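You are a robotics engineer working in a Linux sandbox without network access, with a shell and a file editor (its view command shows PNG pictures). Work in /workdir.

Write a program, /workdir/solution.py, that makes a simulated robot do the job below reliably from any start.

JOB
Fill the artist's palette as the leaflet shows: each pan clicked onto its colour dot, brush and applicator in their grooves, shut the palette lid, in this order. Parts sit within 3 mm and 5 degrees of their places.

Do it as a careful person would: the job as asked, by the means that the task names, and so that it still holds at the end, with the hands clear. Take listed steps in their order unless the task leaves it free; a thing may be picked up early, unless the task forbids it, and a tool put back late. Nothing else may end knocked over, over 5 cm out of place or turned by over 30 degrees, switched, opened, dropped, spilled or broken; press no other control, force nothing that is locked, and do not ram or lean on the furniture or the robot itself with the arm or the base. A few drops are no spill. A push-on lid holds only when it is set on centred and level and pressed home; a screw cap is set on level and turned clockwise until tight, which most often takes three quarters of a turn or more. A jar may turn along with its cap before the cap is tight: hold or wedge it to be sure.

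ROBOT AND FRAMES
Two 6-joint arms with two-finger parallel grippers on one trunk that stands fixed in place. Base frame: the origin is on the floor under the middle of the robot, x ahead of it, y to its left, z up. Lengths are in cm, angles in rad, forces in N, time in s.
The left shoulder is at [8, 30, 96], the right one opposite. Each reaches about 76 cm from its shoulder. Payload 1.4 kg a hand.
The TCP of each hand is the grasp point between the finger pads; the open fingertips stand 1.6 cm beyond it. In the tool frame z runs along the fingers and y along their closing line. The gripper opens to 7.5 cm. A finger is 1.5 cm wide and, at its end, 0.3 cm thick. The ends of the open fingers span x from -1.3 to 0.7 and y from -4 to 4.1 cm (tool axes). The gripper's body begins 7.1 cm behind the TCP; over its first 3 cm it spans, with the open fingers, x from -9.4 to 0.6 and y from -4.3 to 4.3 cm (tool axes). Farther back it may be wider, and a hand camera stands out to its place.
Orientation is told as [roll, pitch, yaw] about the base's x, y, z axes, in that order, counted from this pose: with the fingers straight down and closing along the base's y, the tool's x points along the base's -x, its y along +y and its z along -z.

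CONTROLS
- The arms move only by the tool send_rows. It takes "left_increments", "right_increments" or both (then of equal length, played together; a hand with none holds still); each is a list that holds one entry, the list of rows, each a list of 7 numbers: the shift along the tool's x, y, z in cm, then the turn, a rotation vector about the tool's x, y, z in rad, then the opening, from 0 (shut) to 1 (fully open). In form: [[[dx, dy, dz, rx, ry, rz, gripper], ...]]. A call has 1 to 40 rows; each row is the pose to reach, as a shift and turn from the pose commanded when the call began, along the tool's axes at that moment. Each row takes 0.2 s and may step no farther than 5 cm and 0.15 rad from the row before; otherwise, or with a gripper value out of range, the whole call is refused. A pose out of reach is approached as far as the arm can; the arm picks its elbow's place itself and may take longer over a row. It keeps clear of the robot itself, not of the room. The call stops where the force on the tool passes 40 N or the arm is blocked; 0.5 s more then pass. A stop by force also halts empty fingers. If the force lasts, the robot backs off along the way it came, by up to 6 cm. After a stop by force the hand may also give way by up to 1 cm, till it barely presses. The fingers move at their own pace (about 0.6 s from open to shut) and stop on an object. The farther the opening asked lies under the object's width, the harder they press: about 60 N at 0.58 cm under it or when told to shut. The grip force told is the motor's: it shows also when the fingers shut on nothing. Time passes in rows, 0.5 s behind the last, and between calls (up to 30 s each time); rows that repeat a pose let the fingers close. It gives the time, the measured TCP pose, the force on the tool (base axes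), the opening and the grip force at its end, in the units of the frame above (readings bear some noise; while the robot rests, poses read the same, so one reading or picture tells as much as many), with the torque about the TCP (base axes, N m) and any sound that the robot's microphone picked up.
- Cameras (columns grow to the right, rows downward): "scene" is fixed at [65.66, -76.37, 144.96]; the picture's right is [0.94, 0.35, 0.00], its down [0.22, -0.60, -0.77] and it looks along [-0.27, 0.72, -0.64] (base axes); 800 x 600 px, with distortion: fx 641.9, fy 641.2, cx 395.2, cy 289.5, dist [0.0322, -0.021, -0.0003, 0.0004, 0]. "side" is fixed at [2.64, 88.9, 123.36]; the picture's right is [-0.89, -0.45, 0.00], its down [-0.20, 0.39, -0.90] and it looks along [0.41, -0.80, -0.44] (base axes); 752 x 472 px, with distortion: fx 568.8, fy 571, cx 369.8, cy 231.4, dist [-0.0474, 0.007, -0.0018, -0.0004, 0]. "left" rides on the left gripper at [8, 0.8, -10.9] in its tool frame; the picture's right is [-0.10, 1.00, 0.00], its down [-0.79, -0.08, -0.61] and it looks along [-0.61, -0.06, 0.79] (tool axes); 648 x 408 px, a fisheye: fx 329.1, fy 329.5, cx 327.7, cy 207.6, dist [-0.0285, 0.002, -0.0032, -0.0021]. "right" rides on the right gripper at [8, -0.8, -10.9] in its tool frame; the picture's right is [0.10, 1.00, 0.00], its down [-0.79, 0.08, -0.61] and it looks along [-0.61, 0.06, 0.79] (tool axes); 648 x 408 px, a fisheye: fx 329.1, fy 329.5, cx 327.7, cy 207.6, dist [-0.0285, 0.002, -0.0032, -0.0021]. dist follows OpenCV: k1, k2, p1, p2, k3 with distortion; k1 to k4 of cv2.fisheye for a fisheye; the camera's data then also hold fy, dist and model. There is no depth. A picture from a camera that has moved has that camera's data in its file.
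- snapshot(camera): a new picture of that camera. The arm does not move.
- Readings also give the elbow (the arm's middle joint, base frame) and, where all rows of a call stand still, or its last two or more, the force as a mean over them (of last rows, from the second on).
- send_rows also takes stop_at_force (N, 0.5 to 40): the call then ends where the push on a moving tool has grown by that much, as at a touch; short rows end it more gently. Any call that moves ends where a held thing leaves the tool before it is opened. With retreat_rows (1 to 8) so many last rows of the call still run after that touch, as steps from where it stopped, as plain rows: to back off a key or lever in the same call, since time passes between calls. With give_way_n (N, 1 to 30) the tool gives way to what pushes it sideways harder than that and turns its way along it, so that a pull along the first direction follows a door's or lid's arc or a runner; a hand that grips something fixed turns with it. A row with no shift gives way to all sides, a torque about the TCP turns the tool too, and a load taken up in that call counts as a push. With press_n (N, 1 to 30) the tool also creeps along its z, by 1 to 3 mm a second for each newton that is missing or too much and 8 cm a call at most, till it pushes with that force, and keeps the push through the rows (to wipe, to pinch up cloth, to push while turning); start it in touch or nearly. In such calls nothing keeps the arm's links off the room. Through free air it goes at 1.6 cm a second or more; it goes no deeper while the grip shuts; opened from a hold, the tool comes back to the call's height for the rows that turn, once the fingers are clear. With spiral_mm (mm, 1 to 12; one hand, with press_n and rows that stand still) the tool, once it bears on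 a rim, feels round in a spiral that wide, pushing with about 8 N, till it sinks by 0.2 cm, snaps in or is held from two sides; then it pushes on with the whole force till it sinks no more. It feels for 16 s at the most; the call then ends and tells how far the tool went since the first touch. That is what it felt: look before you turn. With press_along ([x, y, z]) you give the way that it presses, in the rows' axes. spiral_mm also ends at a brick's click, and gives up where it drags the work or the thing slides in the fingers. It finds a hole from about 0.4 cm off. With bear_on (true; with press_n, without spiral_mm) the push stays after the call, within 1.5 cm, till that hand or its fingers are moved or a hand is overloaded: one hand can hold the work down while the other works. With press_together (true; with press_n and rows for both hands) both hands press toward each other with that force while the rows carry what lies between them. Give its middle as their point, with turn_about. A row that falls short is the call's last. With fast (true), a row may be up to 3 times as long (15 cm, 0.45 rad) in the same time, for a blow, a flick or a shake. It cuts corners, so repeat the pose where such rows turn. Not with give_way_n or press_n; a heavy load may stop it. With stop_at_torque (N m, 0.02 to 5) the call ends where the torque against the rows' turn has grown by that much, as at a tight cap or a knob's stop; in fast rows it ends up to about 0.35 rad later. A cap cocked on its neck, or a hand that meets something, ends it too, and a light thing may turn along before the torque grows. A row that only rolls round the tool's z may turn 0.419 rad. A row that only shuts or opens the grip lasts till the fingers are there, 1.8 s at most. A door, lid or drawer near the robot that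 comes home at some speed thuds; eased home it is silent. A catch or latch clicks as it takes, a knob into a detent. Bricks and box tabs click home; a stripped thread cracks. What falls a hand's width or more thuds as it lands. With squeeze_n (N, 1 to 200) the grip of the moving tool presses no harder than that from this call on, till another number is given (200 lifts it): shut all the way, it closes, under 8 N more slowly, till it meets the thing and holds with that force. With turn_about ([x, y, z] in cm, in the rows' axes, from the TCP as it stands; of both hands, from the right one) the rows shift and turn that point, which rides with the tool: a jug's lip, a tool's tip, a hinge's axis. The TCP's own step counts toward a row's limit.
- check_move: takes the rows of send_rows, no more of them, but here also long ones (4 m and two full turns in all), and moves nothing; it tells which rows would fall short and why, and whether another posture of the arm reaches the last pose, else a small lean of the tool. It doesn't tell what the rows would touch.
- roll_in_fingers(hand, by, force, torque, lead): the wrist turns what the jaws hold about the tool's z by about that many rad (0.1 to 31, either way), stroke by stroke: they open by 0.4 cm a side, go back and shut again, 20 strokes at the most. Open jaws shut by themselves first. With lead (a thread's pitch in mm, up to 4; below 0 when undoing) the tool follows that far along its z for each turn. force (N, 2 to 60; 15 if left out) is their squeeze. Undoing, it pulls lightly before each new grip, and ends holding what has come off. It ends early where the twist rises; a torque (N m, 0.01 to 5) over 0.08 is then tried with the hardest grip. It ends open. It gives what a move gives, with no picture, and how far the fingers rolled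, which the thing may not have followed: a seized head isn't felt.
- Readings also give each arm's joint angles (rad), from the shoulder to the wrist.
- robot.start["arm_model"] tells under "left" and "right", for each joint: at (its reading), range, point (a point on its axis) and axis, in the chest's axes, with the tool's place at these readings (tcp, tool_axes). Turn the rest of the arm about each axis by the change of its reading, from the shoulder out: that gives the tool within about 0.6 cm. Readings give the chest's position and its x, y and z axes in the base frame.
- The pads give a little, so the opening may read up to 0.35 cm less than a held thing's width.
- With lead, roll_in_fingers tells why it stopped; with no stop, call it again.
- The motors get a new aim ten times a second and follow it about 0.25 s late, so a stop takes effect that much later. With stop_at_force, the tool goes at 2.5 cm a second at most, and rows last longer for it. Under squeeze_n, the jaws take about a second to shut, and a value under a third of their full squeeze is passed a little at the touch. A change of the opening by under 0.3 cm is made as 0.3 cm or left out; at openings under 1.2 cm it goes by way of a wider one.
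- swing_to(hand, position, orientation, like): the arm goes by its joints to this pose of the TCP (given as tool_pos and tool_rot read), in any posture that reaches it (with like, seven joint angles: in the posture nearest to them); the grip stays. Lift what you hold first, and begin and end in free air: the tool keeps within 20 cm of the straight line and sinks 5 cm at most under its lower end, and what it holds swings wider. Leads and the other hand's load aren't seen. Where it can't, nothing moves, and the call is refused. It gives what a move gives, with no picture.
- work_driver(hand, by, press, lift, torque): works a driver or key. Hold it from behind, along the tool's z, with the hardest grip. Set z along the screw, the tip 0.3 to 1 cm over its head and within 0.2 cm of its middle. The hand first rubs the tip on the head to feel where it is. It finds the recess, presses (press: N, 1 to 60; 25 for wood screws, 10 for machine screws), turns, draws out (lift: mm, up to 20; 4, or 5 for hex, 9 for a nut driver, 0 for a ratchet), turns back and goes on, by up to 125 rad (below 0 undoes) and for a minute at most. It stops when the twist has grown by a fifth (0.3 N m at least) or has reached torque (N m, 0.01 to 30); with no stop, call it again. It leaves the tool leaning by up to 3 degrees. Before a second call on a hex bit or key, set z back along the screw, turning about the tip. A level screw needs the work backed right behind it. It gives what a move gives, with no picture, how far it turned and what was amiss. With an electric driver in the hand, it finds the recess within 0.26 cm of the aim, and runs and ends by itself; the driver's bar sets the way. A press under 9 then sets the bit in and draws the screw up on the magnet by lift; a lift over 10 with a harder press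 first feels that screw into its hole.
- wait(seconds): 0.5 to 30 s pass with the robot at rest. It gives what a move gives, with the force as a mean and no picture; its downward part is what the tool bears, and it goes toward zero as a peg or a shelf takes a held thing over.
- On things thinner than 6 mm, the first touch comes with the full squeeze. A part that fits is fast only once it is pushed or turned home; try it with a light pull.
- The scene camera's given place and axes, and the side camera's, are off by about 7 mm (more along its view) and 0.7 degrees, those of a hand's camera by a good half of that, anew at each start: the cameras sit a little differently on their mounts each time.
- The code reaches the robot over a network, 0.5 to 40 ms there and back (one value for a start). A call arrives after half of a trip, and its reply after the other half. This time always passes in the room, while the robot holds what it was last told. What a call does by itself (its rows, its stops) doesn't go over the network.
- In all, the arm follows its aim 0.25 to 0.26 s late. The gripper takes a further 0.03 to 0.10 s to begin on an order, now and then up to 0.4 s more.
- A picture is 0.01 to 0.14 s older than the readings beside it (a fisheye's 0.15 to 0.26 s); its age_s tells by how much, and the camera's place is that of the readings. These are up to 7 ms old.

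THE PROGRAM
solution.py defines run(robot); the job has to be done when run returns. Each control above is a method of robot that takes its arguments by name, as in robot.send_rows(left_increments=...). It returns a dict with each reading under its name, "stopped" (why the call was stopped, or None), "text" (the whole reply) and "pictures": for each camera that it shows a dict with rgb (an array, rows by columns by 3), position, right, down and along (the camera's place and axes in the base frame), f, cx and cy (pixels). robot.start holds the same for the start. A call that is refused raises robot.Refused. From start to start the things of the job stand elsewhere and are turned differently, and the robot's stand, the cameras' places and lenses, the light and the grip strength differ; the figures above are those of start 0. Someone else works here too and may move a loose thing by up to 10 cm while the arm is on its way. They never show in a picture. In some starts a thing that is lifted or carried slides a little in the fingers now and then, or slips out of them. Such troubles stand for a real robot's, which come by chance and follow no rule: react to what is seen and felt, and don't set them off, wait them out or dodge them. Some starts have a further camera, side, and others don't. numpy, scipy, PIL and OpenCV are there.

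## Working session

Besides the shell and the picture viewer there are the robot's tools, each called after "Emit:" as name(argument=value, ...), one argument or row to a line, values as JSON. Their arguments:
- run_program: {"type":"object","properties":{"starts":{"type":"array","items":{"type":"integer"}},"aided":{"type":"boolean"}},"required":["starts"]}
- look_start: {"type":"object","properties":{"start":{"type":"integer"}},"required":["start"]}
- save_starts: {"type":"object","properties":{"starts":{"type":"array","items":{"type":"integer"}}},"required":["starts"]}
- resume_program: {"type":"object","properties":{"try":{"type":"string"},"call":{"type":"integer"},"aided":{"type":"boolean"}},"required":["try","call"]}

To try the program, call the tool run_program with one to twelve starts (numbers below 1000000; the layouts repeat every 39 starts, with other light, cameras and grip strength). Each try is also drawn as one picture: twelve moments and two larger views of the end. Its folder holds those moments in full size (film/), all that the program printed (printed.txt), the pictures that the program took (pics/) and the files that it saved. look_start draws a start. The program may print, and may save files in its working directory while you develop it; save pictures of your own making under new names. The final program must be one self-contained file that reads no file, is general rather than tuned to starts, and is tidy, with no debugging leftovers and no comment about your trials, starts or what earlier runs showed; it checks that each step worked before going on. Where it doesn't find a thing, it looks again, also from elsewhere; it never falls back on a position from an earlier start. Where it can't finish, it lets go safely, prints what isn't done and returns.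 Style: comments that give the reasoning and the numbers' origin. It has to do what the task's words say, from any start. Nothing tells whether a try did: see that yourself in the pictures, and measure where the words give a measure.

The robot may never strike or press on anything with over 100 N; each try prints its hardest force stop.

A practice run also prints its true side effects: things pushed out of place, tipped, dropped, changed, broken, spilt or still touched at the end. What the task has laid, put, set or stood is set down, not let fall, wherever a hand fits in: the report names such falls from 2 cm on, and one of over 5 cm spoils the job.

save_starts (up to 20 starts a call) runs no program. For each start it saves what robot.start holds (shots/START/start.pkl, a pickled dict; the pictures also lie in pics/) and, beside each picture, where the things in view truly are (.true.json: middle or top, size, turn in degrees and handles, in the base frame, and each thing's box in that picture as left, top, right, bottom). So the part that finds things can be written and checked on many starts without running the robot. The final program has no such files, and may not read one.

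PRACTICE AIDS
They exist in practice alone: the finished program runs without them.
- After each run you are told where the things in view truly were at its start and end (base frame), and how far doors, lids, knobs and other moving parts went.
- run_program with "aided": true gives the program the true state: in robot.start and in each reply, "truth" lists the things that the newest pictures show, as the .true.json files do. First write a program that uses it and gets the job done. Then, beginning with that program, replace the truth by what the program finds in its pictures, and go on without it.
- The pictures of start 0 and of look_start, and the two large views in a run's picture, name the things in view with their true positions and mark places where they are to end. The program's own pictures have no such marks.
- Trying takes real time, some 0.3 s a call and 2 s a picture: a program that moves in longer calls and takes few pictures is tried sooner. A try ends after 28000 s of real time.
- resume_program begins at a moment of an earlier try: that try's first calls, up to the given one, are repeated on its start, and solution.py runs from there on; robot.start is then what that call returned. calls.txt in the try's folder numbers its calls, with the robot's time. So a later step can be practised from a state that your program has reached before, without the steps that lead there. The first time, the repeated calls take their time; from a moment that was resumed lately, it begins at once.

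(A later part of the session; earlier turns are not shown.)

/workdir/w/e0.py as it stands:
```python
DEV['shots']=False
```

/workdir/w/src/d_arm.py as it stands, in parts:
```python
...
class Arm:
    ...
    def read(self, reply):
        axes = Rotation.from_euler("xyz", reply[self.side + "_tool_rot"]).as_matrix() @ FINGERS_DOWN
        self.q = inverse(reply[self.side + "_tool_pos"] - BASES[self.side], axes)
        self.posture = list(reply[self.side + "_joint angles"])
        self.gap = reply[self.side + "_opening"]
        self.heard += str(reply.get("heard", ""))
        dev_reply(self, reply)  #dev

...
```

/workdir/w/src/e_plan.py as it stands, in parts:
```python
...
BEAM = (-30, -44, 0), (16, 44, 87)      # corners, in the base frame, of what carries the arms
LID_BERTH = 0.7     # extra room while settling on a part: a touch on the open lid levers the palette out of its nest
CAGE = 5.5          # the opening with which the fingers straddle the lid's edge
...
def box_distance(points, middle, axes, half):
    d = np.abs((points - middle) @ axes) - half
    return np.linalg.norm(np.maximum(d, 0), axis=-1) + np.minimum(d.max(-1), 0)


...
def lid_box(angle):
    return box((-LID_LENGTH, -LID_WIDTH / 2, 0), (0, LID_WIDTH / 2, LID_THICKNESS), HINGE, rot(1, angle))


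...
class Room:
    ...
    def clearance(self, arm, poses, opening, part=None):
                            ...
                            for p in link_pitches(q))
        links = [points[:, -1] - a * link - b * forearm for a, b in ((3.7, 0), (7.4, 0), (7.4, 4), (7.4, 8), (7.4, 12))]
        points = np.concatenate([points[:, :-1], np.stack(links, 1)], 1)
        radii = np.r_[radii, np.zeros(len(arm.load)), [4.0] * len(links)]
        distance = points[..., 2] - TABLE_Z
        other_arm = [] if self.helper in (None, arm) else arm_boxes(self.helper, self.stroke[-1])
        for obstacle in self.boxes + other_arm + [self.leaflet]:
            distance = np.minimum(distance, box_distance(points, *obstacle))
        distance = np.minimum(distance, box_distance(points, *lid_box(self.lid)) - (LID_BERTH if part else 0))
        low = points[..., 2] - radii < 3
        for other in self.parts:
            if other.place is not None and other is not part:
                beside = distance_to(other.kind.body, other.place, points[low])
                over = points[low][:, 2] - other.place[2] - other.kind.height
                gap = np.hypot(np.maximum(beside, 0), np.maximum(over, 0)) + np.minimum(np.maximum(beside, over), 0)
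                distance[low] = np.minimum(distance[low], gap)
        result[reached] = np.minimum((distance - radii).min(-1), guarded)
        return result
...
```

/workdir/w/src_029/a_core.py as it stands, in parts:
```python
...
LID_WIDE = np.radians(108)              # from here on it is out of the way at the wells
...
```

```bash
cd /workdir && cat w/p8.py; cat w/p8_all.txt | cut -c1-200; echo; cat w/p8_new.txt | cut -c1-200
```

```text
from off import *
from multiprocessing import Pool
def job(st):
    o,parts,room,arms=world(st); J=Job.__new__(Job); J.room=room; J.arms=arms; J.parts=parts; txt=[]; t0=time.time()
    def carry(part,arm,pick,drop,home):
        if home: part.done=True; tl.append(np.degrees(pick[4])); part.place=part.home; return
        skew=0 if part.kind.body.round else wrap(pick[3]-part.place[3],np.pi/2)
        txt.append(f'relay{np.degrees(pick[4]):.0f}'+('' if part.kind.body.round else f'/{np.degrees(skew):.0f}/{np.linalg.norm((pick-part.place.tolist().__add__([0,0]))[:2]):.1f}'))
        part.place=carried(part.place+[0,0,0,skew],pick,drop)
    def slide(part,arm,poses):
        txt.append(f'[{part.name} {part.place[:2].round()} {arm.side[0]} rake {(poses[-1]-poses[0])[:2].round()} {np.degrees(poses[0,3:]).round()}]'); part.place=part.place+np.r_[(poses[-1]-poses[1])[:3],0]
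    def arrange(r):
        room.lid,room.helper,room.stroke=r.lid,r.helper,r.stroke; txt.append(f'LID{np.degrees(r.lid):.0f}'+(r.helper.side[0] if r.helper else ''))
    J.carry,J.rake,J.arrange_lid=carry,slide,arrange; J.search=lambda *a:0; tl=[]
    for p in parts:
        for _ in range(12):
            if p.place is None or p.done: break
            try: J.advance(p)
            except Setback as s: txt.append(f'FAIL {p.name} {p.place[:2].round()}'); break
        else: txt.append(f'LOOP {p.name}')
        p.place=p.home; p.done=True
    return f'{st} {time.time()-t0:.0f}s tilt{max(tl):.0f} '+' '.join(txt)
if __name__=='__main__':
    for t in Pool(2).imap(job,[int(a) for a in sys.argv[1:]] or range(39)): print(t,flush=True)
0 5s tilt6 relay39 LID100 relay30/-0/0.3 LID130
1 8s tilt9 relay12 relay39/-0/0.2 relay6/0/0.1
2 16s tilt30 LID85 relay48 LID130 relay15 relay39 relay0 relay15 relay-6/0/0.9 relay18/0/0.3
3 7s tilt12 relay27 relay-18 relay-3/-0/0.1 relay-6/0/0.1
4 3s tilt6 relay-6/0/0.1
5 5s tilt24 relay45 relay33 relay24 relay15/-0/0.3 relay15/0/0.3
6 20s tilt27 relay42 relay6 relay33 LID14r relay33 LID130 relay27 relay6/0/0.1
7 7s tilt30 relay6 relay12 relay45
8 5s tilt3 relay6 relay0 relay33/-0/0.3
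9 4s tilt6 
10 25s tilt3 relay45 LID73 relay51 LID130
11 24s tilt18 relay42 relay24 relay15 LID14r [blue pan [16. -6.] l rake [-3. -1.] [  -0.   34. -101.]] relay36 LID130 relay45/17/0.2 relay15/0/0.3 relay-15/-17/0.3
12 6s tilt33 relay48 relay9 relay6 relay12 relay33/-0/0.3
13 11s tilt3 LID100 relay24/0/0.3 LID130 relay-21/-0/0.3
14 8s tilt33 relay12 relay0 relay30 relay15 relay48/0/0.2 relay21/0/0.3
15 2s tilt24 relay15/0/0.3
16 8s tilt3 relay42 relay0 relay27 relay33 relay21/-0/0.3 relay-3/-0/0.1 relay30/-0/0.7
17 4s tilt18 relay0 relay15 relay-9/-0/0.2
18 14s tilt15 relay51 relay0 relay51/0/0.2 relay27/-0/0.3
19 11s tilt33 relay0 relay6 relay45 relay39/0/0.2 relay30/0/1.3 relay-24/17/0.3
20 6s tilt21 relay51 relay33 relay18/0/1.3
21 6s tilt3 LID100 relay30 LID130 LID85 relay33 LID130
22 25s tilt18 relay0 LID73 relay36/-0/0.2 LID130 relay-3/0/0.1
23 27s tilt6 relay39 relay6 relay33 LID100 [orange blusher [ 22. -22.] r rake [-4.  3.] [48. 64. 67.]] relay48/0/0.2 LID130
24 8s tilt18 relay0 LID85 relay27 LID130 relay51
25 3s tilt9 
26 28s tilt33 relay3 relay39 LID14l [purple pan [ 21. -23.] r rake [-4.  1.] [ 28.  63. -67.]] relay51 LID130 LID14r [yellow pan [ 19. -14.] l rake [1. 3.] [-36.  59.  56.]] FAIL yellow pan [ 20. -12.
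27 22s tilt6 relay6 relay0 LID14r [purple pan [ 20. -16.] l rake [-3. -1.] [-16.  42.  56.]] relay39 LID130 relay9/-0/0.2 relay24/0/0.3 relay3/-0/0.1
28 16s tilt33 relay9 relay6 relay6 LID85 relay48 LID130 relay48/0/0.2
29 25s tilt33 relay0 relay0 relay0 LID100 relay51/0/1.1 LID130 relay51/-0/1.1 relay15/-0/0.3
30 3s tilt21 relay0 relay-6/0/0.1
31 3s tilt9 relay0 relay39
32 3s tilt9 relay-6/0/0.1
33 8s tilt6 relay30 relay0 relay36/0/0.2 relay-3/0/0.1
34 15s tilt15 relay0 relay33 LID85 relay48 LID130
35 3s tilt3 
36 16s tilt3 relay39 relay0 LID73 relay51 LID130 relay24/-0/0.3 relay39/0/1.2 relay-3/0/0.1
37 3s tilt12 relay9
38 4s tilt6 relay18 relay9/0/1.2

0 6s tilt6 relay39 LID100 relay30/-0/0.3 LID130
1 10s tilt9 relay12 relay39/-0/0.2 relay9/0/0.2
2 26s tilt30 LID73 relay48 LID130 relay15 relay39 relay0 relay15 relay-6/0/0.9 relay18/0/0.3
3 10s tilt12 relay27 relay-18 relay-3/-0/0.1 relay-6/0/0.1
4 4s tilt3 relay-6/0/0.1
5 6s tilt24 relay45 relay33 relay24 relay15/-0/0.3 relay15/0/0.3
6 26s tilt27 relay42 relay6 relay33 LID14r relay30 LID130 relay27 relay6/0/0.1
7 11s tilt30 relay6 relay12 relay51
8 7s tilt3 relay6 relay0 relay33/-0/0.3
9 5s tilt6 
10 47s tilt3 relay48 LID73 [green pan [17. -5.] l rake [-3. -0.] [-24.  28.  60.]] relay45 LID130
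11 41s tilt18 relay42 relay24 relay15 LID14r [blue pan [16. -6.] l rake [-3. -0.] [ 10.  34. -83.]] relay45 LID130 [pink blusher [ 13. -26.] r rake [ 3. -1.] [ 60.  50. -22.]] relay45/17/1.1 relay15/0
12 7s tilt33 relay51 relay9 relay6 relay27 relay12 relay33/-0/0.3
13 15s tilt3 LID100 relay24/0/0.3 LID130 relay-21/-0/0.3
14 11s tilt33 relay12 relay0 relay30 relay15 relay48/0/0.2 relay21/0/0.3
15 3s tilt24 relay15/0/0.3
16 10s tilt3 relay42 relay0 relay27 relay33 relay21/-0/0.3 relay-3/-0/0.1 relay30/-0/0.7
17 5s tilt18 relay0 relay15 relay-9/-0/0.2
18 16s tilt15 LID100 relay36 LID130 relay0 relay51/0/0.2 relay30/0/0.3
19 14s tilt33 relay0 relay6 relay45 relay39/0/0.2 relay30/0/1.3 relay-24/17/0.3
20 7s tilt21 relay51 relay33 relay18/0/1.3
21 7s tilt3 LID100 relay33 LID130 LID85 relay39 LID130
22 30s tilt18 relay0 LID73 relay36/-0/0.2 LID130 relay-3/0/0.1
23 34s tilt6 relay39 relay6 relay39 LID85 [orange blusher [ 22. -22.] r rake [-4.  0.] [ 11.  43. 101.]] relay48/0/0.2 LID130
24 23s tilt18 relay0 LID85 relay27 LID130 LID100 relay51 LID130
25 5s tilt9 
26 29s tilt33 relay3 relay39 LID14l [purple pan [ 21. -23.] r rake [-4.  1.] [ 28.  63. -64.]] relay51 LID130 LID14r [yellow pan [ 19. -14.] l rake [1. 3.] [-35.  59.  59.]] FAIL yellow pan [ 20. -12.
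27 21s tilt6 relay6 relay0 LID14r [purple pan [ 20. -16.] l rake [-3.  2.] [ 12.  45. -53.]] relay36 LID130 relay9/-0/0.2 relay24/0/0.3 relay3/-0/0.1
28 21s tilt33 relay9 relay6 relay6 LID73 relay48 LID130 relay48/0/0.2
29 33s tilt33 relay0 relay0 relay0 LID100 relay51/0/1.1 LID130 relay51/-0/1.1 relay15/-0/0.3
30 4s tilt21 relay0 relay-6/0/0.1
31 4s tilt12 relay0 relay39
32 3s tilt3 relay-6/0/0.1
33 10s tilt6 relay30 relay0 relay36/0/0.2 relay-3/0/0.1
34 25s tilt15 relay0 relay33 LID85 relay48 LID130
35 4s tilt3 
36 26s tilt3 relay39 relay0 LID14l relay36 LID130 relay24/-0/0.3 relay39/0/1.2 relay-3/0/0.1
37 8s tilt12 relay9 LID85 relay-27 LID130
38 5s tilt6 relay18 relay15/-0/1.3
```

```bash
cd /workdir && sed -i 's/^LID_BERTH = 0.7 /LID_BERTH = 0.4 /' w/src/e_plan.py && python w/build.py dev w/e0.py && cd w && python p8.py 2 7 10 11 12 18 23 24 27 28 36 37 | cut -c1-260
```

```text
2200 lines
2 23s tilt30 LID85 relay48 LID130 relay15 relay39 relay0 relay15 relay-6/0/0.9 relay18/0/0.3
7 11s tilt30 relay6 relay12 relay48
10 40s tilt3 relay48 LID73 relay51 LID130
11 37s tilt18 relay42 relay24 relay15 LID14r [blue pan [16. -6.] l rake [-3.  1.] [-35.  36.  81.]] relay45 LID130 relay42/17/1.1 relay15/0/0.3 relay-15/-17/0.3
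12 10s tilt33 relay48 relay9 relay6 relay27 relay12 relay33/-0/0.3
18 19s tilt15 LID100 relay36 LID130 relay0 relay51/0/0.2 relay30/0/0.3
23 38s tilt6 relay39 relay6 relay36 LID100 [orange blusher [ 22. -22.] r rake [-4.  2.] [ 46.  52. -26.]] relay48/0/0.2 LID130
24 29s tilt18 relay0 LID85 relay27 LID130 LID100 relay51 LID130
27 21s tilt6 relay6 relay0 LID14r [purple pan [ 20. -16.] l rake [-3.  0.] [-18.  41.  82.]] relay36 LID130 relay9/-0/0.2 relay24/0/0.3 relay3/-0/0.1
28 22s tilt33 relay9 relay6 relay6 LID85 relay48 LID130 relay48/0/0.2
36 28s tilt3 relay39 relay0 LID73 [purple pan [ 13. -21.] r rake [ 0. -3.] [56. 50. 67.]] relay42 LID130 relay24/-0/0.3 relay39/0/1.2 relay-3/0/0.1
37 5s tilt12 relay9
```

```bash
cd /workdir && cat w/sub.py && python - <<'E'
import re
p='w/src/e_plan.py'; s=open(p).read()
s=s.replace("LID_BERTH = 0.4     # extra room while settling on a part: a touch on the open lid levers the palette out of its nest",
"LID_BERTH = 0.6     # extra room while settling on a part: a touch on the lid at its stop levers the palette up")
s=s.replace("""        distance = np.minimum(distance, box_distance(points, *lid_box(self.lid)) - (LID_BERTH if part else 0))
""","""        berth = LID_BERTH if part and self.lid > LID_WIDE else 0
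        distance = np.minimum(distance, box_distance(points, *lid_box(self.lid)) - berth)
""")
open(p,'w').write(s)
E
python w/build.py dev w/e0.py && cd w && python p8.py 2 7 10 11 12 18 23 24 27 28 36 37 | cut -c1-260
```

```text
def sub(f,*pairs):
    s=open('/workdir/w/src/'+f).read()
    for a,b in pairs:
        assert a in s,(f,a); s=s.replace(a,b)
    open('/workdir/w/src/'+f,'w').write(s)
def between(f,a,b,new):
    s=open('/workdir/w/src/'+f).read(); i=s.index(a); j=s.index(b,i+1) if b else len(s)
    open('/workdir/w/src/'+f,'w').write(s[:i]+new+s[j:])
2201 lines
2 20s tilt30 LID85 relay48 LID130 relay15 relay39 relay0 relay15 relay-6/0/0.9 relay18/0/0.3
7 8s tilt30 relay6 relay12 relay51
10 32s tilt3 relay48 LID73 relay51 LID130
11 28s tilt18 relay42 relay24 relay15 LID14r [blue pan [16. -6.] l rake [-3. -1.] [   7.   31. -101.]] relay36 LID130 relay45/17/1.6 relay15/0/0.3 relay-15/-17/0.3
12 9s tilt33 relay48 relay9 relay6 relay27 relay12 relay33/-0/0.3
18 16s tilt15 LID100 relay36 LID130 relay0 relay51/0/0.2 relay30/0/0.3
23 31s tilt6 relay39 relay6 relay36 LID100 [orange blusher [ 22. -22.] r rake [-4.  2.] [ 46.  52. -26.]] relay48/0/0.2 LID130
24 26s tilt18 relay0 LID85 relay27 LID130 LID100 relay51 LID130
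27 24s tilt6 relay6 relay0 LID14r [purple pan [ 20. -16.] l rake [-3. -1.] [-18.  42.  62.]] relay39 LID130 relay9/-0/0.2 relay24/0/0.3 relay3/-0/0.1
28 23s tilt33 relay9 relay6 relay6 LID85 relay48 LID130 relay48/0/0.2
36 21s tilt3 relay39 relay0 LID73 relay51 LID130 relay24/-0/0.3 relay39/0/1.2 relay-3/0/0.1
37 5s tilt12 relay9 LID85 relay-27 LID130
```

Emit:
run_program(
  starts=[218,219,222,223,231,232,236,241,244,245,246,252],
  aided=true,
)

```text
start 218: the program ran to its end; ended at 1523 s after 687 calls; force stops 0; side effects: none; picture: runs/034_start218/film.png
truly, at the start (base frame, cm): palette brush middle [45.7, 51.5, 74.6], turned 41.0 degrees; shadow applicator middle [27.8, 28.5, 74.5], turned 94.0 degrees; cream eye shadow pan middle [32.4, 34.4, 74.5], turned 93.0 degrees; beige eye shadow pan middle [66.6, -7.2, 74.5], turned -161.0 degrees; orange eye shadow pan middle [39.6, 35.6, 74.5], turned -78.0 degrees; brown eye shadow pan middle [52.4, -23.6, 74.5], turned 26.0 degrees; pink eye shadow pan middle [30.4, -7.4, 74.5], turned 120.0 degrees; red eye shadow pan middle [23.1, 26.8, 74.5], turned -104.0 degrees; purple eye shadow pan middle [40.0, -10.5, 74.5], turned 17.0 degrees; black eye shadow pan middle [50.0, 31.2, 74.5], turned 135.0 degrees; yellow eye shadow pan middle [26.9, -19.3, 74.5], turned -55.0 degrees; green eye shadow pan middle [49.9, 36.6, 74.5], turned 82.0 degrees; teal eye shadow pan middle [58.0, -2.7, 74.5], turned -86.0 degrees; blue eye shadow pan middle [25.6, 41.1, 74.5], turned 55.0 degrees; pink blusher pan middle [26.3, -0.9, 74.5], turned 132.0 degrees; orange blusher pan middle [64.9, 2.6, 74.5], turned -21.0 degrees
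truly, at the end (base frame, cm): palette brush middle [35.1, 19.6, 75.5], turned -90.0 degrees; shadow applicator middle [35.0, 7.5, 75.4], turned -90.0 degrees; cream eye shadow pan middle [47.5, 24.9, 75.5], turned 19.0 degrees; beige eye shadow pan middle [47.5, 20.7, 75.5], turned -69.0 degrees; orange eye shadow pan middle [47.5, 16.5, 75.5], turned -154.0 degrees; brown eye shadow pan middle [47.5, 12.3, 75.5], turned -81.0 degrees; pink eye shadow pan middle [43.3, 24.9, 75.5], turned 165.0 degrees; red eye shadow pan middle [43.3, 20.7, 75.5], turned 166.0 degrees; purple eye shadow pan middle [43.3, 16.5, 75.5], turned -58.0 degrees; black eye shadow pan middle [43.3, 12.3, 75.5], turned 46.0 degrees; yellow eye shadow pan middle [39.1, 24.9, 75.5], turned -116.0 degrees; green eye shadow pan middle [39.1, 20.7, 75.5], turned 6.0 degrees; teal eye shadow pan middle [39.1, 16.5, 75.5], turned -176.0 degrees; blue eye shadow pan middle [39.1, 12.3, 75.5], turned -20.0 degrees; pink blusher pan middle [47.5, 6.4, 75.5], turned -90.0 degrees; orange blusher pan middle [43.3, 6.4, 75.5], turned 91.0 degrees
brush: the left arm did not get there: stopped in row 11 (left hand): the held thing left the tool; the commanded pose is now the measured one
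The palette is filled and shut.

start 219: the program ran to its end; ended at 1576 s after 717 calls; force stops 0; side effects: none; picture: runs/034_start219/film.png
truly, at the start (base frame, cm): palette brush middle [36.8, 43.5, 74.6], turned -89.0 degrees; shadow applicator middle [49.0, 35.3, 74.5], turned -106.0 degrees; cream eye shadow pan middle [28.8, 11.8, 74.5], turned -71.0 degrees; beige eye shadow pan middle [46.4, -31.6, 74.5], turned 160.0 degrees; orange eye shadow pan middle [28.2, 41.0, 74.5], turned 103.0 degrees; brown eye shadow pan middle [26.4, -11.1, 74.5], turned -7.0 degrees; pink eye shadow pan middle [58.4, -2.8, 74.5], turned -157.0 degrees; red eye shadow pan middle [54.5, 43.5, 74.5], turned -167.0 degrees; purple eye shadow pan middle [69.6, -4.0, 74.5], turned -133.0 degrees; black eye shadow pan middle [28.7, 48.0, 74.5], turned 34.0 degrees; yellow eye shadow pan middle [34.3, -15.4, 74.5], turned 62.0 degrees; green eye shadow pan middle [44.0, 30.0, 74.5], turned -92.0 degrees; teal eye shadow pan middle [45.6, -20.0, 74.5], turned 132.0 degrees; blue eye shadow pan middle [27.9, 24.9, 74.5], turned 19.0 degrees; pink blusher pan middle [25.6, 3.1, 74.5], turned 32.0 degrees; orange blusher pan middle [44.7, -10.0, 74.5], turned -57.0 degrees
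truly, at the end (base frame, cm): palette brush middle [35.2, 14.4, 75.5], turned -90.0 degrees; shadow applicator middle [35.2, 2.3, 75.4], turned 90.0 degrees; cream eye shadow pan middle [47.6, 19.8, 75.5], turned -101.0 degrees; beige eye shadow pan middle [47.6, 15.6, 75.5], turned -156.0 degrees; orange eye shadow pan middle [47.6, 11.4, 75.5], turned 13.0 degrees; brown eye shadow pan middle [47.6, 7.2, 75.5], turned -36.0 degrees; pink eye shadow pan middle [43.4, 19.8, 75.5], turned -111.0 degrees; red eye shadow pan middle [43.4, 15.6, 75.5], turned -93.0 degrees; purple eye shadow pan middle [43.4, 11.4, 75.5], turned -116.0 degrees; black eye shadow pan middle [43.4, 7.2, 75.5], turned -20.0 degrees; yellow eye shadow pan middle [39.2, 19.8, 75.5], turned -13.0 degrees; green eye shadow pan middle [39.2, 15.6, 75.5], turned -122.0 degrees; teal eye shadow pan middle [39.2, 11.4, 75.5], turned -48.0 degrees; blue eye shadow pan middle [39.2, 7.2, 75.5], turned 5.0 degrees; pink blusher pan middle [47.6, 1.3, 75.5], turned -91.0 degrees; orange blusher pan middle [43.4, 1.3, 75.5], turned 90.0 degrees
The palette is filled and shut.

start 222: the program ran to its end; ended at 1353 s after 626 calls; force stops 0; side effects: none; picture: runs/034_start222/film.png
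truly, at the start (base frame, cm): palette brush middle [46.7, 50.9, 74.6], turned -144.0 degrees; shadow applicator middle [52.9, 39.6, 74.5], turned 170.0 degrees; cream eye shadow pan middle [37.1, 50.9, 74.5], turned -74.0 degrees; beige eye shadow pan middle [52.8, -15.5, 74.5], turned -82.0 degrees; orange eye shadow pan middle [55.8, 52.2, 74.5], turned -35.0 degrees; brown eye shadow pan middle [29.6, 3.5, 74.5], turned -43.0 degrees; pink eye shadow pan middle [39.3, -21.3, 74.5], turned 168.0 degrees; red eye shadow pan middle [44.8, 61.4, 74.5], turned -36.0 degrees; purple eye shadow pan middle [68.3, 8.9, 74.5], turned -105.0 degrees; black eye shadow pan middle [36.3, 41.6, 74.5], turned -31.0 degrees; yellow eye shadow pan middle [37.1, -5.1, 74.5], turned 168.0 degrees; green eye shadow pan middle [35.4, 35.2, 74.5], turned 40.0 degrees; teal eye shadow pan middle [31.5, 18.5, 74.5], turned -74.0 degrees; blue eye shadow pan middle [54.7, 33.2, 74.5], turned -83.0 degrees; pink blusher pan middle [48.2, -5.5, 74.5], turned 125.0 degrees; orange blusher pan middle [60.4, -12.0, 74.5], turned -143.0 degrees
truly, at the end (base frame, cm): palette brush middle [40.0, 19.6, 75.5], turned -90.0 degrees; shadow applicator middle [40.1, 7.5, 75.4], turned -90.0 degrees; cream eye shadow pan middle [52.5, 24.9, 75.5], turned -163.0 degrees; beige eye shadow pan middle [52.5, 20.7, 75.5], turned -52.0 degrees; orange eye shadow pan middle [52.5, 16.5, 75.5], turned -34.0 degrees; brown eye shadow pan middle [52.5, 12.3, 75.5], turned 62.0 degrees; pink eye shadow pan middle [48.3, 24.9, 75.5], turned -102.0 degrees; red eye shadow pan middle [48.3, 20.7, 75.5], turned -35.0 degrees; purple eye shadow pan middle [48.3, 16.5, 75.5], turned -83.0 degrees; black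 eye shadow pan middle [48.3, 12.3, 75.5], turned -77.0 degrees; yellow eye shadow pan middle [44.1, 24.9, 75.5], turned -177.0 degrees; green eye shadow pan middle [44.1, 20.7, 75.5], turned 11.0 degrees; teal eye shadow pan middle [44.1, 16.5, 75.5], turned -75.0 degrees; blue eye shadow pan middle [44.1, 12.3, 75.5], turned -144.0 degrees; pink blusher pan middle [52.5, 6.4, 75.5], turned -90.0 degrees; orange blusher pan middle [48.3, 6.4, 75.5], turned 90.0 degrees
The palette is filled and shut.

start 223: the program ran to its end; ended at 1646 s after 739 calls; force stops 0; side effects: none; picture: runs/034_start223/film.png
truly, at the start (base frame, cm): palette brush middle [34.1, 34.3, 74.6], turned 89.0 degrees; shadow applicator middle [52.1, 33.8, 74.5], turned 4.0 degrees; cream eye shadow pan middle [54.3, 23.3, 74.5], turned -104.0 degrees; beige eye shadow pan middle [56.3, -32.9, 74.5], turned 88.0 degrees; orange eye shadow pan middle [63.4, 39.9, 74.5], turned 44.0 degrees; brown eye shadow pan middle [52.0, -26.5, 74.5], turned -153.0 degrees; pink eye shadow pan middle [53.8, -21.4, 74.5], turned -53.0 degrees; red eye shadow pan middle [33.6, -3.8, 74.5], turned 127.0 degrees; purple eye shadow pan middle [42.2, -23.6, 74.5], turned -144.0 degrees; black eye shadow pan middle [54.7, 46.1, 74.5], turned -69.0 degrees; yellow eye shadow pan middle [66.7, -9.1, 74.5], turned 133.0 degrees; green eye shadow pan middle [41.6, 29.2, 74.5], turned 106.0 degrees; teal eye shadow pan middle [40.8, -17.7, 74.5], turned -90.0 degrees; blue eye shadow pan middle [36.4, 4.4, 74.5], turned -44.0 degrees; pink blusher pan middle [36.2, -11.0, 74.5], turned 125.0 degrees; orange blusher pan middle [71.2, -20.0, 74.5], turned -114.0 degrees
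truly, at the end (base frame, cm): palette brush middle [45.1, 9.7, 75.5], turned -90.0 degrees; shadow applicator middle [45.2, -2.5, 75.4], turned -90.0 degrees; cream eye shadow pan middle [57.6, 14.9, 75.5], turned 91.0 degrees; beige eye shadow pan middle [57.6, 10.7, 75.5], turned 28.0 degrees; orange eye shadow pan middle [57.6, 6.5, 75.5], turned -1.0 degrees; brown eye shadow pan middle [57.6, 2.3, 75.5], turned 118.0 degrees; pink eye shadow pan middle [53.4, 14.9, 75.5], turned -67.0 degrees; red eye shadow pan middle [53.4, 10.7, 75.5], turned -129.0 degrees; purple eye shadow pan middle [53.4, 6.5, 75.5], turned 141.0 degrees; black eye shadow pan middle [53.4, 2.3, 75.5], turned 100.0 degrees; yellow eye shadow pan middle [49.2, 14.9, 75.5], turned 153.0 degrees; green eye shadow pan middle [49.2, 10.7, 75.5], turned 60.0 degrees; teal eye shadow pan middle [49.2, 6.5, 75.5], turned -59.0 degrees; blue eye shadow pan middle [49.2, 2.3, 75.5], turned 61.0 degrees; pink blusher pan middle [57.6, -3.6, 75.5], turned -90.0 degrees; orange blusher pan middle [53.4, -3.6, 75.5], turned 90.0 degrees
The palette is filled and shut.

start 231: the program ran to its end; ended at 1521 s after 702 calls; force stops 0; side effects: none; picture: runs/034_start231/film.png
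truly, at the start (base frame, cm): palette brush middle [57.3, 46.6, 74.6], turned -175.0 degrees; shadow applicator middle [46.9, 17.9, 74.5], turned -178.0 degrees; cream eye shadow pan middle [36.5, 8.9, 74.5], turned -159.0 degrees; beige eye shadow pan middle [70.3, -23.1, 74.5], turned -13.0 degrees; orange eye shadow pan middle [39.7, 30.0, 74.5], turned 7.0 degrees; brown eye shadow pan middle [32.7, -20.3, 74.5], turned 116.0 degrees; pink eye shadow pan middle [44.8, -43.7, 74.5], turned -106.0 degrees; red eye shadow pan middle [60.7, 24.9, 74.5], turned -108.0 degrees; purple eye shadow pan middle [66.3, -11.6, 74.5], turned -113.0 degrees; black eye shadow pan middle [50.4, 23.6, 74.5], turned 17.0 degrees; yellow eye shadow pan middle [51.3, -24.2, 74.5], turned -63.0 degrees; green eye shadow pan middle [37.0, 18.7, 74.5], turned 20.0 degrees; teal eye shadow pan middle [36.4, -13.7, 74.5], turned -82.0 degrees; blue eye shadow pan middle [35.9, 1.9, 74.5], turned 1.0 degrees; pink blusher pan middle [44.3, -25.2, 74.5], turned 84.0 degrees; orange blusher pan middle [54.3, -30.4, 74.5], turned 30.0 degrees
truly, at the end (base frame, cm): palette brush middle [45.2, 4.6, 75.5], turned -91.0 degrees; shadow applicator middle [45.1, -7.6, 75.4], turned 89.0 degrees; cream eye shadow pan middle [57.6, 9.8, 75.5], turned 98.0 degrees; beige eye shadow pan middle [57.5, 5.6, 75.5], turned 152.0 degrees; orange eye shadow pan middle [57.5, 1.4, 75.5], turned -143.0 degrees; brown eye shadow pan middle [57.5, -2.8, 75.5], turned -110.0 degrees; pink eye shadow pan middle [53.4, 9.8, 75.5], turned -135.0 degrees; red eye shadow pan middle [53.3, 5.6, 75.5], turned 101.0 degrees; purple eye shadow pan middle [53.3, 1.4, 75.5], turned -17.0 degrees; black eye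 shadow pan middle [53.3, -2.8, 75.5], turned -167.0 degrees; yellow eye shadow pan middle [49.2, 9.8, 75.5], turned 11.0 degrees; green eye shadow pan middle [49.1, 5.6, 75.5], turned 80.0 degrees; teal eye shadow pan middle [49.1, 1.4, 75.5], turned 38.0 degrees; blue eye shadow pan middle [49.1, -2.8, 75.5], turned 106.0 degrees; pink blusher pan middle [57.5, -8.7, 75.5], turned -90.0 degrees; orange blusher pan middle [53.3, -8.7, 75.5], turned -91.0 degrees
The palette is filled and shut.

start 232: the program ran to its end; ended at 710 s after 313 calls; force stops 0; side effects: none; picture: runs/034_start232/film.png
truly, at the start (base frame, cm): palette brush middle [47.3, 31.1, 74.6], turned -27.0 degrees; shadow applicator middle [30.7, 8.6, 74.5], turned -140.0 degrees; cream eye shadow pan middle [42.6, 39.4, 74.5], turned -81.0 degrees; beige eye shadow pan middle [30.1, -30.8, 74.5], turned 68.0 degrees; orange eye shadow pan middle [28.9, -12.5, 74.5], turned 75.0 degrees; brown eye shadow pan middle [34.5, -25.8, 74.5], turned -57.0 degrees; pink eye shadow pan middle [35.3, -19.6, 74.5], turned -106.0 degrees; red eye shadow pan middle [27.9, 22.8, 74.5], turned -108.0 degrees; purple eye shadow pan middle [61.0, -14.1, 74.5], turned -68.0 degrees; black eye shadow pan middle [34.5, 43.3, 74.5], turned 28.0 degrees; yellow eye shadow pan middle [29.6, -0.3, 74.5], turned -155.0 degrees; green eye shadow pan middle [37.5, 33.1, 74.5], turned 83.0 degrees; teal eye shadow pan middle [49.6, -22.6, 74.5], turned -34.0 degrees; blue eye shadow pan middle [36.2, 21.6, 74.5], turned 111.0 degrees; pink blusher pan middle [53.9, -38.2, 74.5], turned 161.0 degrees; orange blusher pan middle [43.5, -25.1, 74.5], turned -70.0 degrees
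truly, at the end (base frame, cm): palette brush middle [47.3, 31.1, 74.6], turned -27.0 degrees; shadow applicator middle [30.7, 8.6, 74.5], turned -140.0 degrees; cream eye shadow pan middle [52.5, 9.9, 75.5], turned 145.0 degrees; beige eye shadow pan middle [52.5, 5.7, 75.5], turned 177.0 degrees; orange eye shadow pan middle [52.5, 1.5, 75.5], turned 149.0 degrees; brown eye shadow pan middle [52.5, -2.7, 75.5], turned 77.0 degrees; pink eye shadow pan middle [48.3, 9.9, 75.5], turned 94.0 degrees; red eye shadow pan middle [48.3, 5.7, 75.5], turned -33.0 degrees; purple eye shadow pan middle [36.4, -17.2, 74.5], turned 43.0 degrees; black eye shadow pan middle [34.5, 43.3, 74.5], turned 28.0 degrees; yellow eye shadow pan middle [29.6, -0.3, 74.5], turned -155.0 degrees; green eye shadow pan middle [37.5, 33.1, 74.5], turned 83.0 degrees; teal eye shadow pan middle [49.6, -22.6, 74.5], turned -34.0 degrees; blue eye shadow pan middle [36.2, 21.6, 74.5], turned 111.0 degrees; pink blusher pan middle [53.9, -38.2, 74.5], turned 161.0 degrees; orange blusher pan middle [43.5, -25.1, 74.5], turned -70.0 degrees
ut
brown blusher: the lid has fallen shut
brown blusher: the lid has fallen shut
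purple pan: the lid has fallen shut
purple pan: the lid has fallen shut
purple pan: the lid has fallen shut
purple pan: the lid has fallen shut
purple pan: the lid has fallen shut
purple pan: the lid has fallen shut
black pan: the lid has fallen shut
black pan: the lid has fallen shut
black pan: the lid has fallen shut
black pan: the lid has fallen shut
black pan: the lid has fallen shut
black pan: the lid has fallen shut
yellow pan: the lid has fallen shut
yellow pan: the lid has fallen shut
yellow pan: the lid has fallen shut
yellow pan: the lid has fallen shut
yellow pan: the lid has fallen shut
yellow pan: the lid has fallen shut
green pan: the lid has fallen shut
green pan: the lid has fallen shut
green pan: the lid has fallen shut
green pan: the lid has fallen shut
green pan: the lid has fallen shut
green pan: the lid has fallen shut
teal pan: the lid has fallen shut
teal pan: the lid has fallen shut
teal pan: the lid has fallen shut
teal pan: the lid has fallen shut
teal pan: the lid has fallen shut
teal pan: the lid has fallen shut
blue pan: the lid has fallen shut
blue pan: the lid has fallen shut
blue pan: the lid has fallen shut
blue pan: the lid has fallen shut
blue pan: the lid has fallen shut
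blue pan: the lid has fallen shut
pink blusher: the lid has fallen shut
pink blusher: the lid has fallen shut
pink blusher: the lid has fallen shut
pink blusher: the lid has fallen shut
pink blusher: the lid has fallen shut
pink blusher: the lid has fallen shut
orange blusher: the lid has fallen shut
orange blusher: the lid has fallen shut
orange blusher: the lid has fallen shut
orange blusher: the lid has fallen shut
orange blusher: the lid has fallen shut
orange blusher: the lid has fallen shut
brown blusher: the lid has fallen shut
brown blusher: the lid has fallen shut
brown blusher: the lid has fallen shut
brown blusher: the lid has fallen shut
brown blusher: the lid has fallen shut
brown blusher: the lid has fallen shut
stopped: the palette is not full
Not done: the purple pan is not in its place; the black pan is not in its place; the yellow pan is not in its place; the green pan is not in its place; the teal pan is not in its place; the blue pan is not in its place; the pink blusher is not in its place; the orange blusher is not in its place; the brown blusher is not in its place; the brush is not in its place; the applicator is not in its place; the lid is not shut

start 236: the program ran to its end; ended at 1635 s after 741 calls; force stops 0; side effects: none; picture: runs/034_start236/film.png
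truly, at the start (base frame, cm): palette brush middle [44.4, 32.3, 74.6], turned -173.0 degrees; shadow applicator middle [59.3, 21.1, 74.5], turned 36.0 degrees; cream eye shadow pan middle [34.4, 4.7, 74.5], turned 35.0 degrees; beige eye shadow pan middle [67.5, -18.1, 74.5], turned 178.0 degrees; orange eye shadow pan middle [42.7, 22.4, 74.5], turned 165.0 degrees; brown eye shadow pan middle [70.4, -33.4, 74.5], turned 23.0 degrees; pink eye shadow pan middle [40.0, -38.3, 74.5], turned 148.0 degrees; red eye shadow pan middle [50.5, 26.3, 74.5], turned 63.0 degrees; purple eye shadow pan middle [55.6, -29.3, 74.5], turned -13.0 degrees; black eye shadow pan middle [39.0, 38.7, 74.5], turned -177.0 degrees; yellow eye shadow pan middle [57.0, -35.9, 74.5], turned -88.0 degrees; green eye shadow pan middle [34.6, -5.5, 74.5], turned -75.0 degrees; teal eye shadow pan middle [52.0, -40.5, 74.5], turned -114.0 degrees; blue eye shadow pan middle [47.2, 14.7, 74.5], turned -104.0 degrees; pink blusher pan middle [35.6, -33.4, 74.5], turned 3.0 degrees; orange blusher pan middle [49.5, -50.1, 74.5], turned 44.0 degrees
truly, at the end (base frame, cm): palette brush middle [45.1, -0.4, 75.5], turned -90.0 degrees; shadow applicator middle [45.1, -12.6, 75.4], turned -90.0 degrees; cream eye shadow pan middle [57.5, 4.7, 75.5], turned -116.0 degrees; beige eye shadow pan middle [57.5, 0.5, 75.5], turned -78.0 degrees; orange eye shadow pan middle [57.5, -3.7, 75.5], turned -121.0 degrees; brown eye shadow pan middle [57.5, -7.9, 75.5], turned -68.0 degrees; pink eye shadow pan middle [53.3, 4.7, 75.5], turned 86.0 degrees; red eye shadow pan middle [53.3, 0.5, 75.5], turned 107.0 degrees; purple eye shadow pan middle [53.3, -3.7, 75.5], turned -28.0 degrees; black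 eye shadow pan middle [53.3, -7.9, 75.5], turned 3.0 degrees; yellow eye shadow pan middle [49.1, 4.8, 75.5], turned -61.0 degrees; green eye shadow pan middle [49.1, 0.6, 75.5], turned 44.0 degrees; teal eye shadow pan middle [49.1, -3.6, 75.5], turned -143.0 degrees; blue eye shadow pan middle [49.1, -7.8, 75.5], turned 47.0 degrees; pink blusher pan middle [57.4, -13.8, 75.4], turned -90.0 degrees; orange blusher pan middle [53.2, -13.8, 75.5], turned -90.0 degrees
truly, parts that move: palette lid turns from 0 (shut) to 130 (open) degrees: 130 at the start, 130 to 130 on the way, 130 at the end
The palette is filled and shut.

start 241: the program ran to its end; ended at 1502 s after 691 calls; force stops 0; side effects: none; picture: runs/034_start241/film.png
truly, at the start (base frame, cm): palette brush middle [31.9, 36.6, 74.6], turned -92.0 degrees; shadow applicator middle [38.6, 35.8, 74.5], turned -6.0 degrees; cream eye shadow pan middle [36.7, 3.7, 74.5], turned -38.0 degrees; beige eye shadow pan middle [51.3, -13.7, 74.5], turned -32.0 degrees; orange eye shadow pan middle [58.9, 31.5, 74.5], turned 53.0 degrees; brown eye shadow pan middle [39.6, -20.3, 74.5], turned -145.0 degrees; pink eye shadow pan middle [36.4, -2.9, 74.5], turned 79.0 degrees; red eye shadow pan middle [41.7, 43.2, 74.5], turned -12.0 degrees; purple eye shadow pan middle [58.1, -32.4, 74.5], turned 15.0 degrees; black eye shadow pan middle [48.0, 24.7, 74.5], turned 96.0 degrees; yellow eye shadow pan middle [66.7, -10.5, 74.5], turned 13.0 degrees; green eye shadow pan middle [64.2, 26.7, 74.5], turned -35.0 degrees; teal eye shadow pan middle [47.2, -27.6, 74.5], turned 148.0 degrees; blue eye shadow pan middle [59.2, 41.0, 74.5], turned -169.0 degrees; pink blusher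 pan middle [58.7, -19.3, 74.5], turned -125.0 degrees; orange blusher pan middle [48.0, -36.6, 74.5], turned 66.0 degrees
truly, at the end (base frame, cm): palette brush middle [45.2, 9.6, 75.5], turned -90.0 degrees; shadow applicator middle [45.2, -2.6, 75.4], turned 89.0 degrees; cream eye shadow pan middle [57.6, 14.9, 75.5], turned 113.0 degrees; beige eye shadow pan middle [57.6, 10.7, 75.5], turned 149.0 degrees; orange eye shadow pan middle [57.6, 6.5, 75.5], turned 32.0 degrees; brown eye shadow pan middle [57.6, 2.3, 75.5], turned -115.0 degrees; pink eye shadow pan middle [53.4, 14.9, 75.5], turned 169.0 degrees; red eye shadow pan middle [53.4, 10.7, 75.5], turned 34.0 degrees; purple eye shadow pan middle [53.4, 6.5, 75.5], turned 173.0 degrees; black eye shadow pan middle [53.4, 2.3, 75.5], turned -174.0 degrees; yellow eye shadow pan middle [49.2, 14.9, 75.5], turned 14.0 degrees; green eye shadow pan middle [49.2, 10.7, 75.5], turned -95.0 degrees; teal eye shadow pan middle [49.2, 6.5, 75.5], turned -2.0 degrees; blue eye shadow pan middle [49.2, 2.3, 75.5], turned 132.0 degrees; pink blusher pan middle [57.6, -3.6, 75.5], turned 90.0 degrees; orange blusher pan middle [53.4, -3.6, 75.5], turned -90.0 degrees
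orange pan: the left arm did not get there: stopped in row 7 (left hand): the held thing left the tool; the commanded pose is now the measured one
The palette is filled and shut.

start 244: the program ran to its end; ended at 1413 s after 647 calls; force stops 0; side effects: none; picture: runs/034_start244/film.png
truly, at the start (base frame, cm): palette brush middle [51.0, 34.4, 74.6], turned 36.0 degrees; shadow applicator middle [34.7, 30.4, 74.5], turned -75.0 degrees; cream eye shadow pan middle [50.2, 26.5, 74.5], turned 175.0 degrees; beige eye shadow pan middle [35.4, -37.2, 74.5], turned -117.0 degrees; orange eye shadow pan middle [35.8, 45.6, 74.5], turned 140.0 degrees; brown eye shadow pan middle [46.5, -32.4, 74.5], turned -14.0 degrees; pink eye shadow pan middle [42.4, -18.9, 74.5], turned -142.0 degrees; red eye shadow pan middle [29.3, -12.2, 74.5], turned 140.0 degrees; purple eye shadow pan middle [66.0, -16.4, 74.5], turned -72.0 degrees; black eye shadow pan middle [28.9, 46.3, 74.5], turned 69.0 degrees; yellow eye shadow pan middle [48.3, -40.1, 74.5], turned -153.0 degrees; green eye shadow pan middle [60.7, 4.3, 74.5], turned 33.0 degrees; teal eye shadow pan middle [51.3, -22.1, 74.5], turned -136.0 degrees; blue eye shadow pan middle [24.6, 6.1, 74.5], turned -40.0 degrees; pink blusher pan middle [44.1, -26.7, 74.5], turned -149.0 degrees; orange blusher pan middle [33.7, -30.2, 74.5], turned 162.0 degrees
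truly, at the end (base frame, cm): palette brush middle [35.1, 4.6, 75.5], turned -90.0 degrees; shadow applicator middle [35.1, -7.5, 75.4], turned 90.0 degrees; cream eye shadow pan middle [47.5, 9.9, 75.5], turned 115.0 degrees; beige eye shadow pan middle [47.5, 5.7, 75.5], turned 63.0 degrees; orange eye shadow pan middle [47.5, 1.5, 75.5], turned 21.0 degrees; brown eye shadow pan middle [47.5, -2.7, 75.5], turned 92.0 degrees; pink eye shadow pan middle [43.3, 9.9, 75.5], turned 8.0 degrees; red eye shadow pan middle [43.3, 5.7, 75.5], turned 123.0 degrees; purple eye shadow pan middle [43.3, 1.5, 75.5], turned -117.0 degrees; black eye shadow pan middle [43.3, -2.7, 75.5], turned 144.0 degrees; yellow eye shadow pan middle [39.1, 9.9, 75.5], turned 162.0 degrees; green eye shadow pan middle [39.1, 5.7, 75.5], turned -12.0 degrees; teal eye shadow pan middle [39.1, 1.5, 75.5], turned -106.0 degrees; blue eye shadow pan middle [39.1, -2.7, 75.5], turned -56.0 degrees; pink blusher pan middle [47.5, -8.6, 75.5], turned 90.0 degrees; orange blusher pan middle [43.3, -8.6, 75.5], turned -90.0 degrees
The palette is filled and shut.

start 245: the program ran to its end; ended at 1640 s after 751 calls; force stops 0; side effects: none; picture: runs/034_start245/film.png
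truly, at the start (base frame, cm): palette brush middle [44.9, 40.8, 74.6], turned 8.0 degrees; shadow applicator middle [60.3, 36.9, 74.5], turned -92.0 degrees; cream eye shadow pan middle [43.3, 35.8, 74.5], turned 146.0 degrees; beige eye shadow pan middle [34.1, 1.3, 74.5], turned 56.0 degrees; orange eye shadow pan middle [56.1, 43.9, 74.5], turned -12.0 degrees; brown eye shadow pan middle [71.6, -26.5, 74.5], turned 119.0 degrees; pink eye shadow pan middle [61.0, -19.1, 74.5], turned 74.0 degrees; red eye shadow pan middle [65.3, 31.6, 74.5], turned -69.0 degrees; purple eye shadow pan middle [35.9, 9.7, 74.5], turned -132.0 degrees; black eye shadow pan middle [48.7, 53.8, 74.5], turned 86.0 degrees; yellow eye shadow pan middle [34.5, -19.7, 74.5], turned -4.0 degrees; green eye shadow pan middle [32.2, 40.8, 74.5], turned 3.0 degrees; teal eye shadow pan middle [48.1, -15.0, 74.5], turned -119.0 degrees; blue eye shadow pan middle [69.6, 18.3, 74.5], turned 5.0 degrees; pink blusher pan middle [66.3, -1.2, 74.5], turned 0.0 degrees; orange blusher pan middle [37.9, -12.3, 74.5], turned -18.0 degrees
truly, at the end (base frame, cm): palette brush middle [45.2, 19.5, 75.5], turned -90.0 degrees; shadow applicator middle [45.1, 7.4, 75.4], turned 90.0 degrees; cream eye shadow pan middle [57.6, 24.9, 75.5], turned 41.0 degrees; beige eye shadow pan middle [57.6, 20.7, 75.5], turned -4.0 degrees; orange eye shadow pan middle [57.6, 16.5, 75.5], turned 113.0 degrees; brown eye shadow pan middle [57.6, 12.3, 75.5], turned 61.0 degrees; pink eye shadow pan middle [53.4, 24.9, 75.5], turned 134.0 degrees; red eye shadow pan middle [53.4, 20.7, 75.5], turned -40.0 degrees; purple eye shadow pan middle [53.4, 16.5, 75.5], turned -102.0 degrees; black eye shadow pan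 middle [53.4, 12.3, 75.5], turned 97.0 degrees; yellow eye shadow pan middle [49.2, 24.9, 75.5], turned -47.0 degrees; green eye shadow pan middle [49.2, 20.7, 75.5], turned -27.0 degrees; teal eye shadow pan middle [49.2, 16.5, 75.5], turned -74.0 degrees; blue eye shadow pan middle [49.2, 12.3, 75.5], turned -39.0 degrees; pink blusher pan middle [57.6, 6.4, 75.5], turned 90.0 degrees; orange blusher pan middle [53.4, 6.4, 75.5], turned 90.0 degrees
The palette is filled and shut.

start 246: the program ran to its end; ended at 1680 s after 760 calls; force stops 0; side effects: none; picture: runs/034_start246/film.png
truly, at the start (base frame, cm): palette brush middle [51.1, 30.8, 74.6], turned -15.0 degrees; shadow applicator middle [55.1, 42.5, 74.5], turned 102.0 degrees; cream eye shadow pan middle [60.2, 41.5, 74.5], turned 43.0 degrees; beige eye shadow pan middle [68.1, -6.1, 74.5], turned 94.0 degrees; orange eye shadow pan middle [43.7, 43.0, 74.5], turned 163.0 degrees; brown eye shadow pan middle [55.8, -30.0, 74.5], turned 131.0 degrees; pink eye shadow pan middle [46.2, -8.9, 74.5], turned -91.0 degrees; red eye shadow pan middle [38.9, 35.8, 74.5], turned -158.0 degrees; purple eye shadow pan middle [37.8, -12.4, 74.5], turned -53.0 degrees; black eye shadow pan middle [51.7, 50.8, 74.5], turned -63.0 degrees; yellow eye shadow pan middle [39.6, -26.6, 74.5], turned 41.0 degrees; green eye shadow pan middle [63.9, 27.2, 74.5], turned 158.0 degrees; teal eye shadow pan middle [54.6, -13.5, 74.5], turned 63.0 degrees; blue eye shadow pan middle [36.2, 17.6, 74.5], turned 130.0 degrees; pink blusher pan middle [46.5, -29.6, 74.5], turned -143.0 degrees; orange blusher pan middle [61.3, -37.1, 74.5], turned -61.0 degrees
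truly, at the end (base frame, cm): palette brush middle [45.2, 14.3, 75.5], turned -90.0 degrees; shadow applicator middle [45.2, 2.4, 75.4], turned -90.0 degrees; cream eye shadow pan middle [57.5, 19.8, 75.5], turned 12.0 degrees; beige eye shadow pan middle [57.5, 15.6, 75.5], turned -111.0 degrees; orange eye shadow pan middle [57.5, 11.4, 75.5], turned -106.0 degrees; brown eye shadow pan middle [57.5, 7.2, 75.5], turned -159.0 degrees; pink eye shadow pan middle [53.3, 19.8, 75.5], turned 149.0 degrees; red eye shadow pan middle [53.3, 15.6, 75.5], turned -97.0 degrees; purple eye shadow pan middle [53.3, 11.4, 75.5], turned 128.0 degrees; black eye shadow pan middle [53.3, 7.2, 75.5], turned 102.0 degrees; yellow eye shadow pan middle [49.1, 19.7, 75.5], turned 101.0 degrees; green eye shadow pan middle [49.1, 15.5, 75.5], turned 98.0 degrees; teal eye shadow pan middle [49.1, 11.3, 75.5], turned 139.0 degrees; blue eye shadow pan middle [49.1, 7.1, 75.5], turned -169.0 degrees; pink blusher pan middle [57.6, 1.3, 75.5], turned 90.0 degrees; orange blusher pan middle [53.4, 1.3, 75.5], turned 90.0 degrees
The palette is filled and shut.

start 252: the program ran to its end; ended at 1566 s after 719 calls; force stops 0; side effects: none; picture: runs/034_start252/film.png
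truly, at the start (base frame, cm): palette brush middle [30.8, 30.6, 74.6], turned 67.0 degrees; shadow applicator middle [50.8, 31.9, 74.5], turned 54.0 degrees; cream eye shadow pan middle [24.4, 12.3, 74.5], turned -35.0 degrees; beige eye shadow pan middle [64.4, -5.3, 74.5], turned 39.0 degrees; orange eye shadow pan middle [42.7, 29.5, 74.5], turned 167.0 degrees; brown eye shadow pan middle [35.5, -29.0, 74.5], turned 62.0 degrees; pink eye shadow pan middle [33.6, -34.0, 74.5], turned 25.0 degrees; red eye shadow pan middle [30.1, 40.6, 74.5], turned -82.0 degrees; purple eye shadow pan middle [57.5, -23.0, 74.5], turned 161.0 degrees; black eye shadow pan middle [39.1, 34.1, 74.5], turned 3.0 degrees; yellow eye shadow pan middle [23.3, 0.4, 74.5], turned -116.0 degrees; green eye shadow pan middle [34.7, 54.1, 74.5], turned 157.0 degrees; teal eye shadow pan middle [25.1, -11.1, 74.5], turned -119.0 degrees; blue eye shadow pan middle [40.3, 52.2, 74.5], turned 29.0 degrees; pink blusher pan middle [31.1, -19.6, 74.5], turned 167.0 degrees; orange blusher pan middle [70.8, -6.2, 74.5], turned 121.0 degrees
truly, at the end (base frame, cm): palette brush middle [35.2, 14.6, 75.5], turned -90.0 degrees; shadow applicator middle [35.2, 2.3, 75.4], turned -90.0 degrees; cream eye shadow pan middle [47.6, 19.9, 75.5], turned -36.0 degrees; beige eye shadow pan middle [47.6, 15.7, 75.5], turned 101.0 degrees; orange eye shadow pan middle [47.6, 11.5, 75.5], turned 107.0 degrees; brown eye shadow pan middle [47.6, 7.3, 75.5], turned -133.0 degrees; pink eye shadow pan middle [43.4, 19.9, 75.5], turned 144.0 degrees; red eye shadow pan middle [43.4, 15.7, 75.5], turned -141.0 degrees; purple eye shadow pan middle [43.4, 11.5, 75.5], turned 177.0 degrees; black eye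 shadow pan middle [43.4, 7.3, 75.5], turned -42.0 degrees; yellow eye shadow pan middle [39.2, 19.9, 75.5], turned -71.0 degrees; green eye shadow pan middle [39.2, 15.7, 75.5], turned 127.0 degrees; teal eye shadow pan middle [39.2, 11.5, 75.5], turned -88.0 degrees; blue eye shadow pan middle [39.2, 7.3, 75.5], turned -16.0 degrees; pink blusher pan middle [47.6, 1.4, 75.5], turned -90.0 degrees; orange blusher pan middle [43.4, 1.4, 75.5], turned -90.0 degrees
The palette is filled and shut.
```

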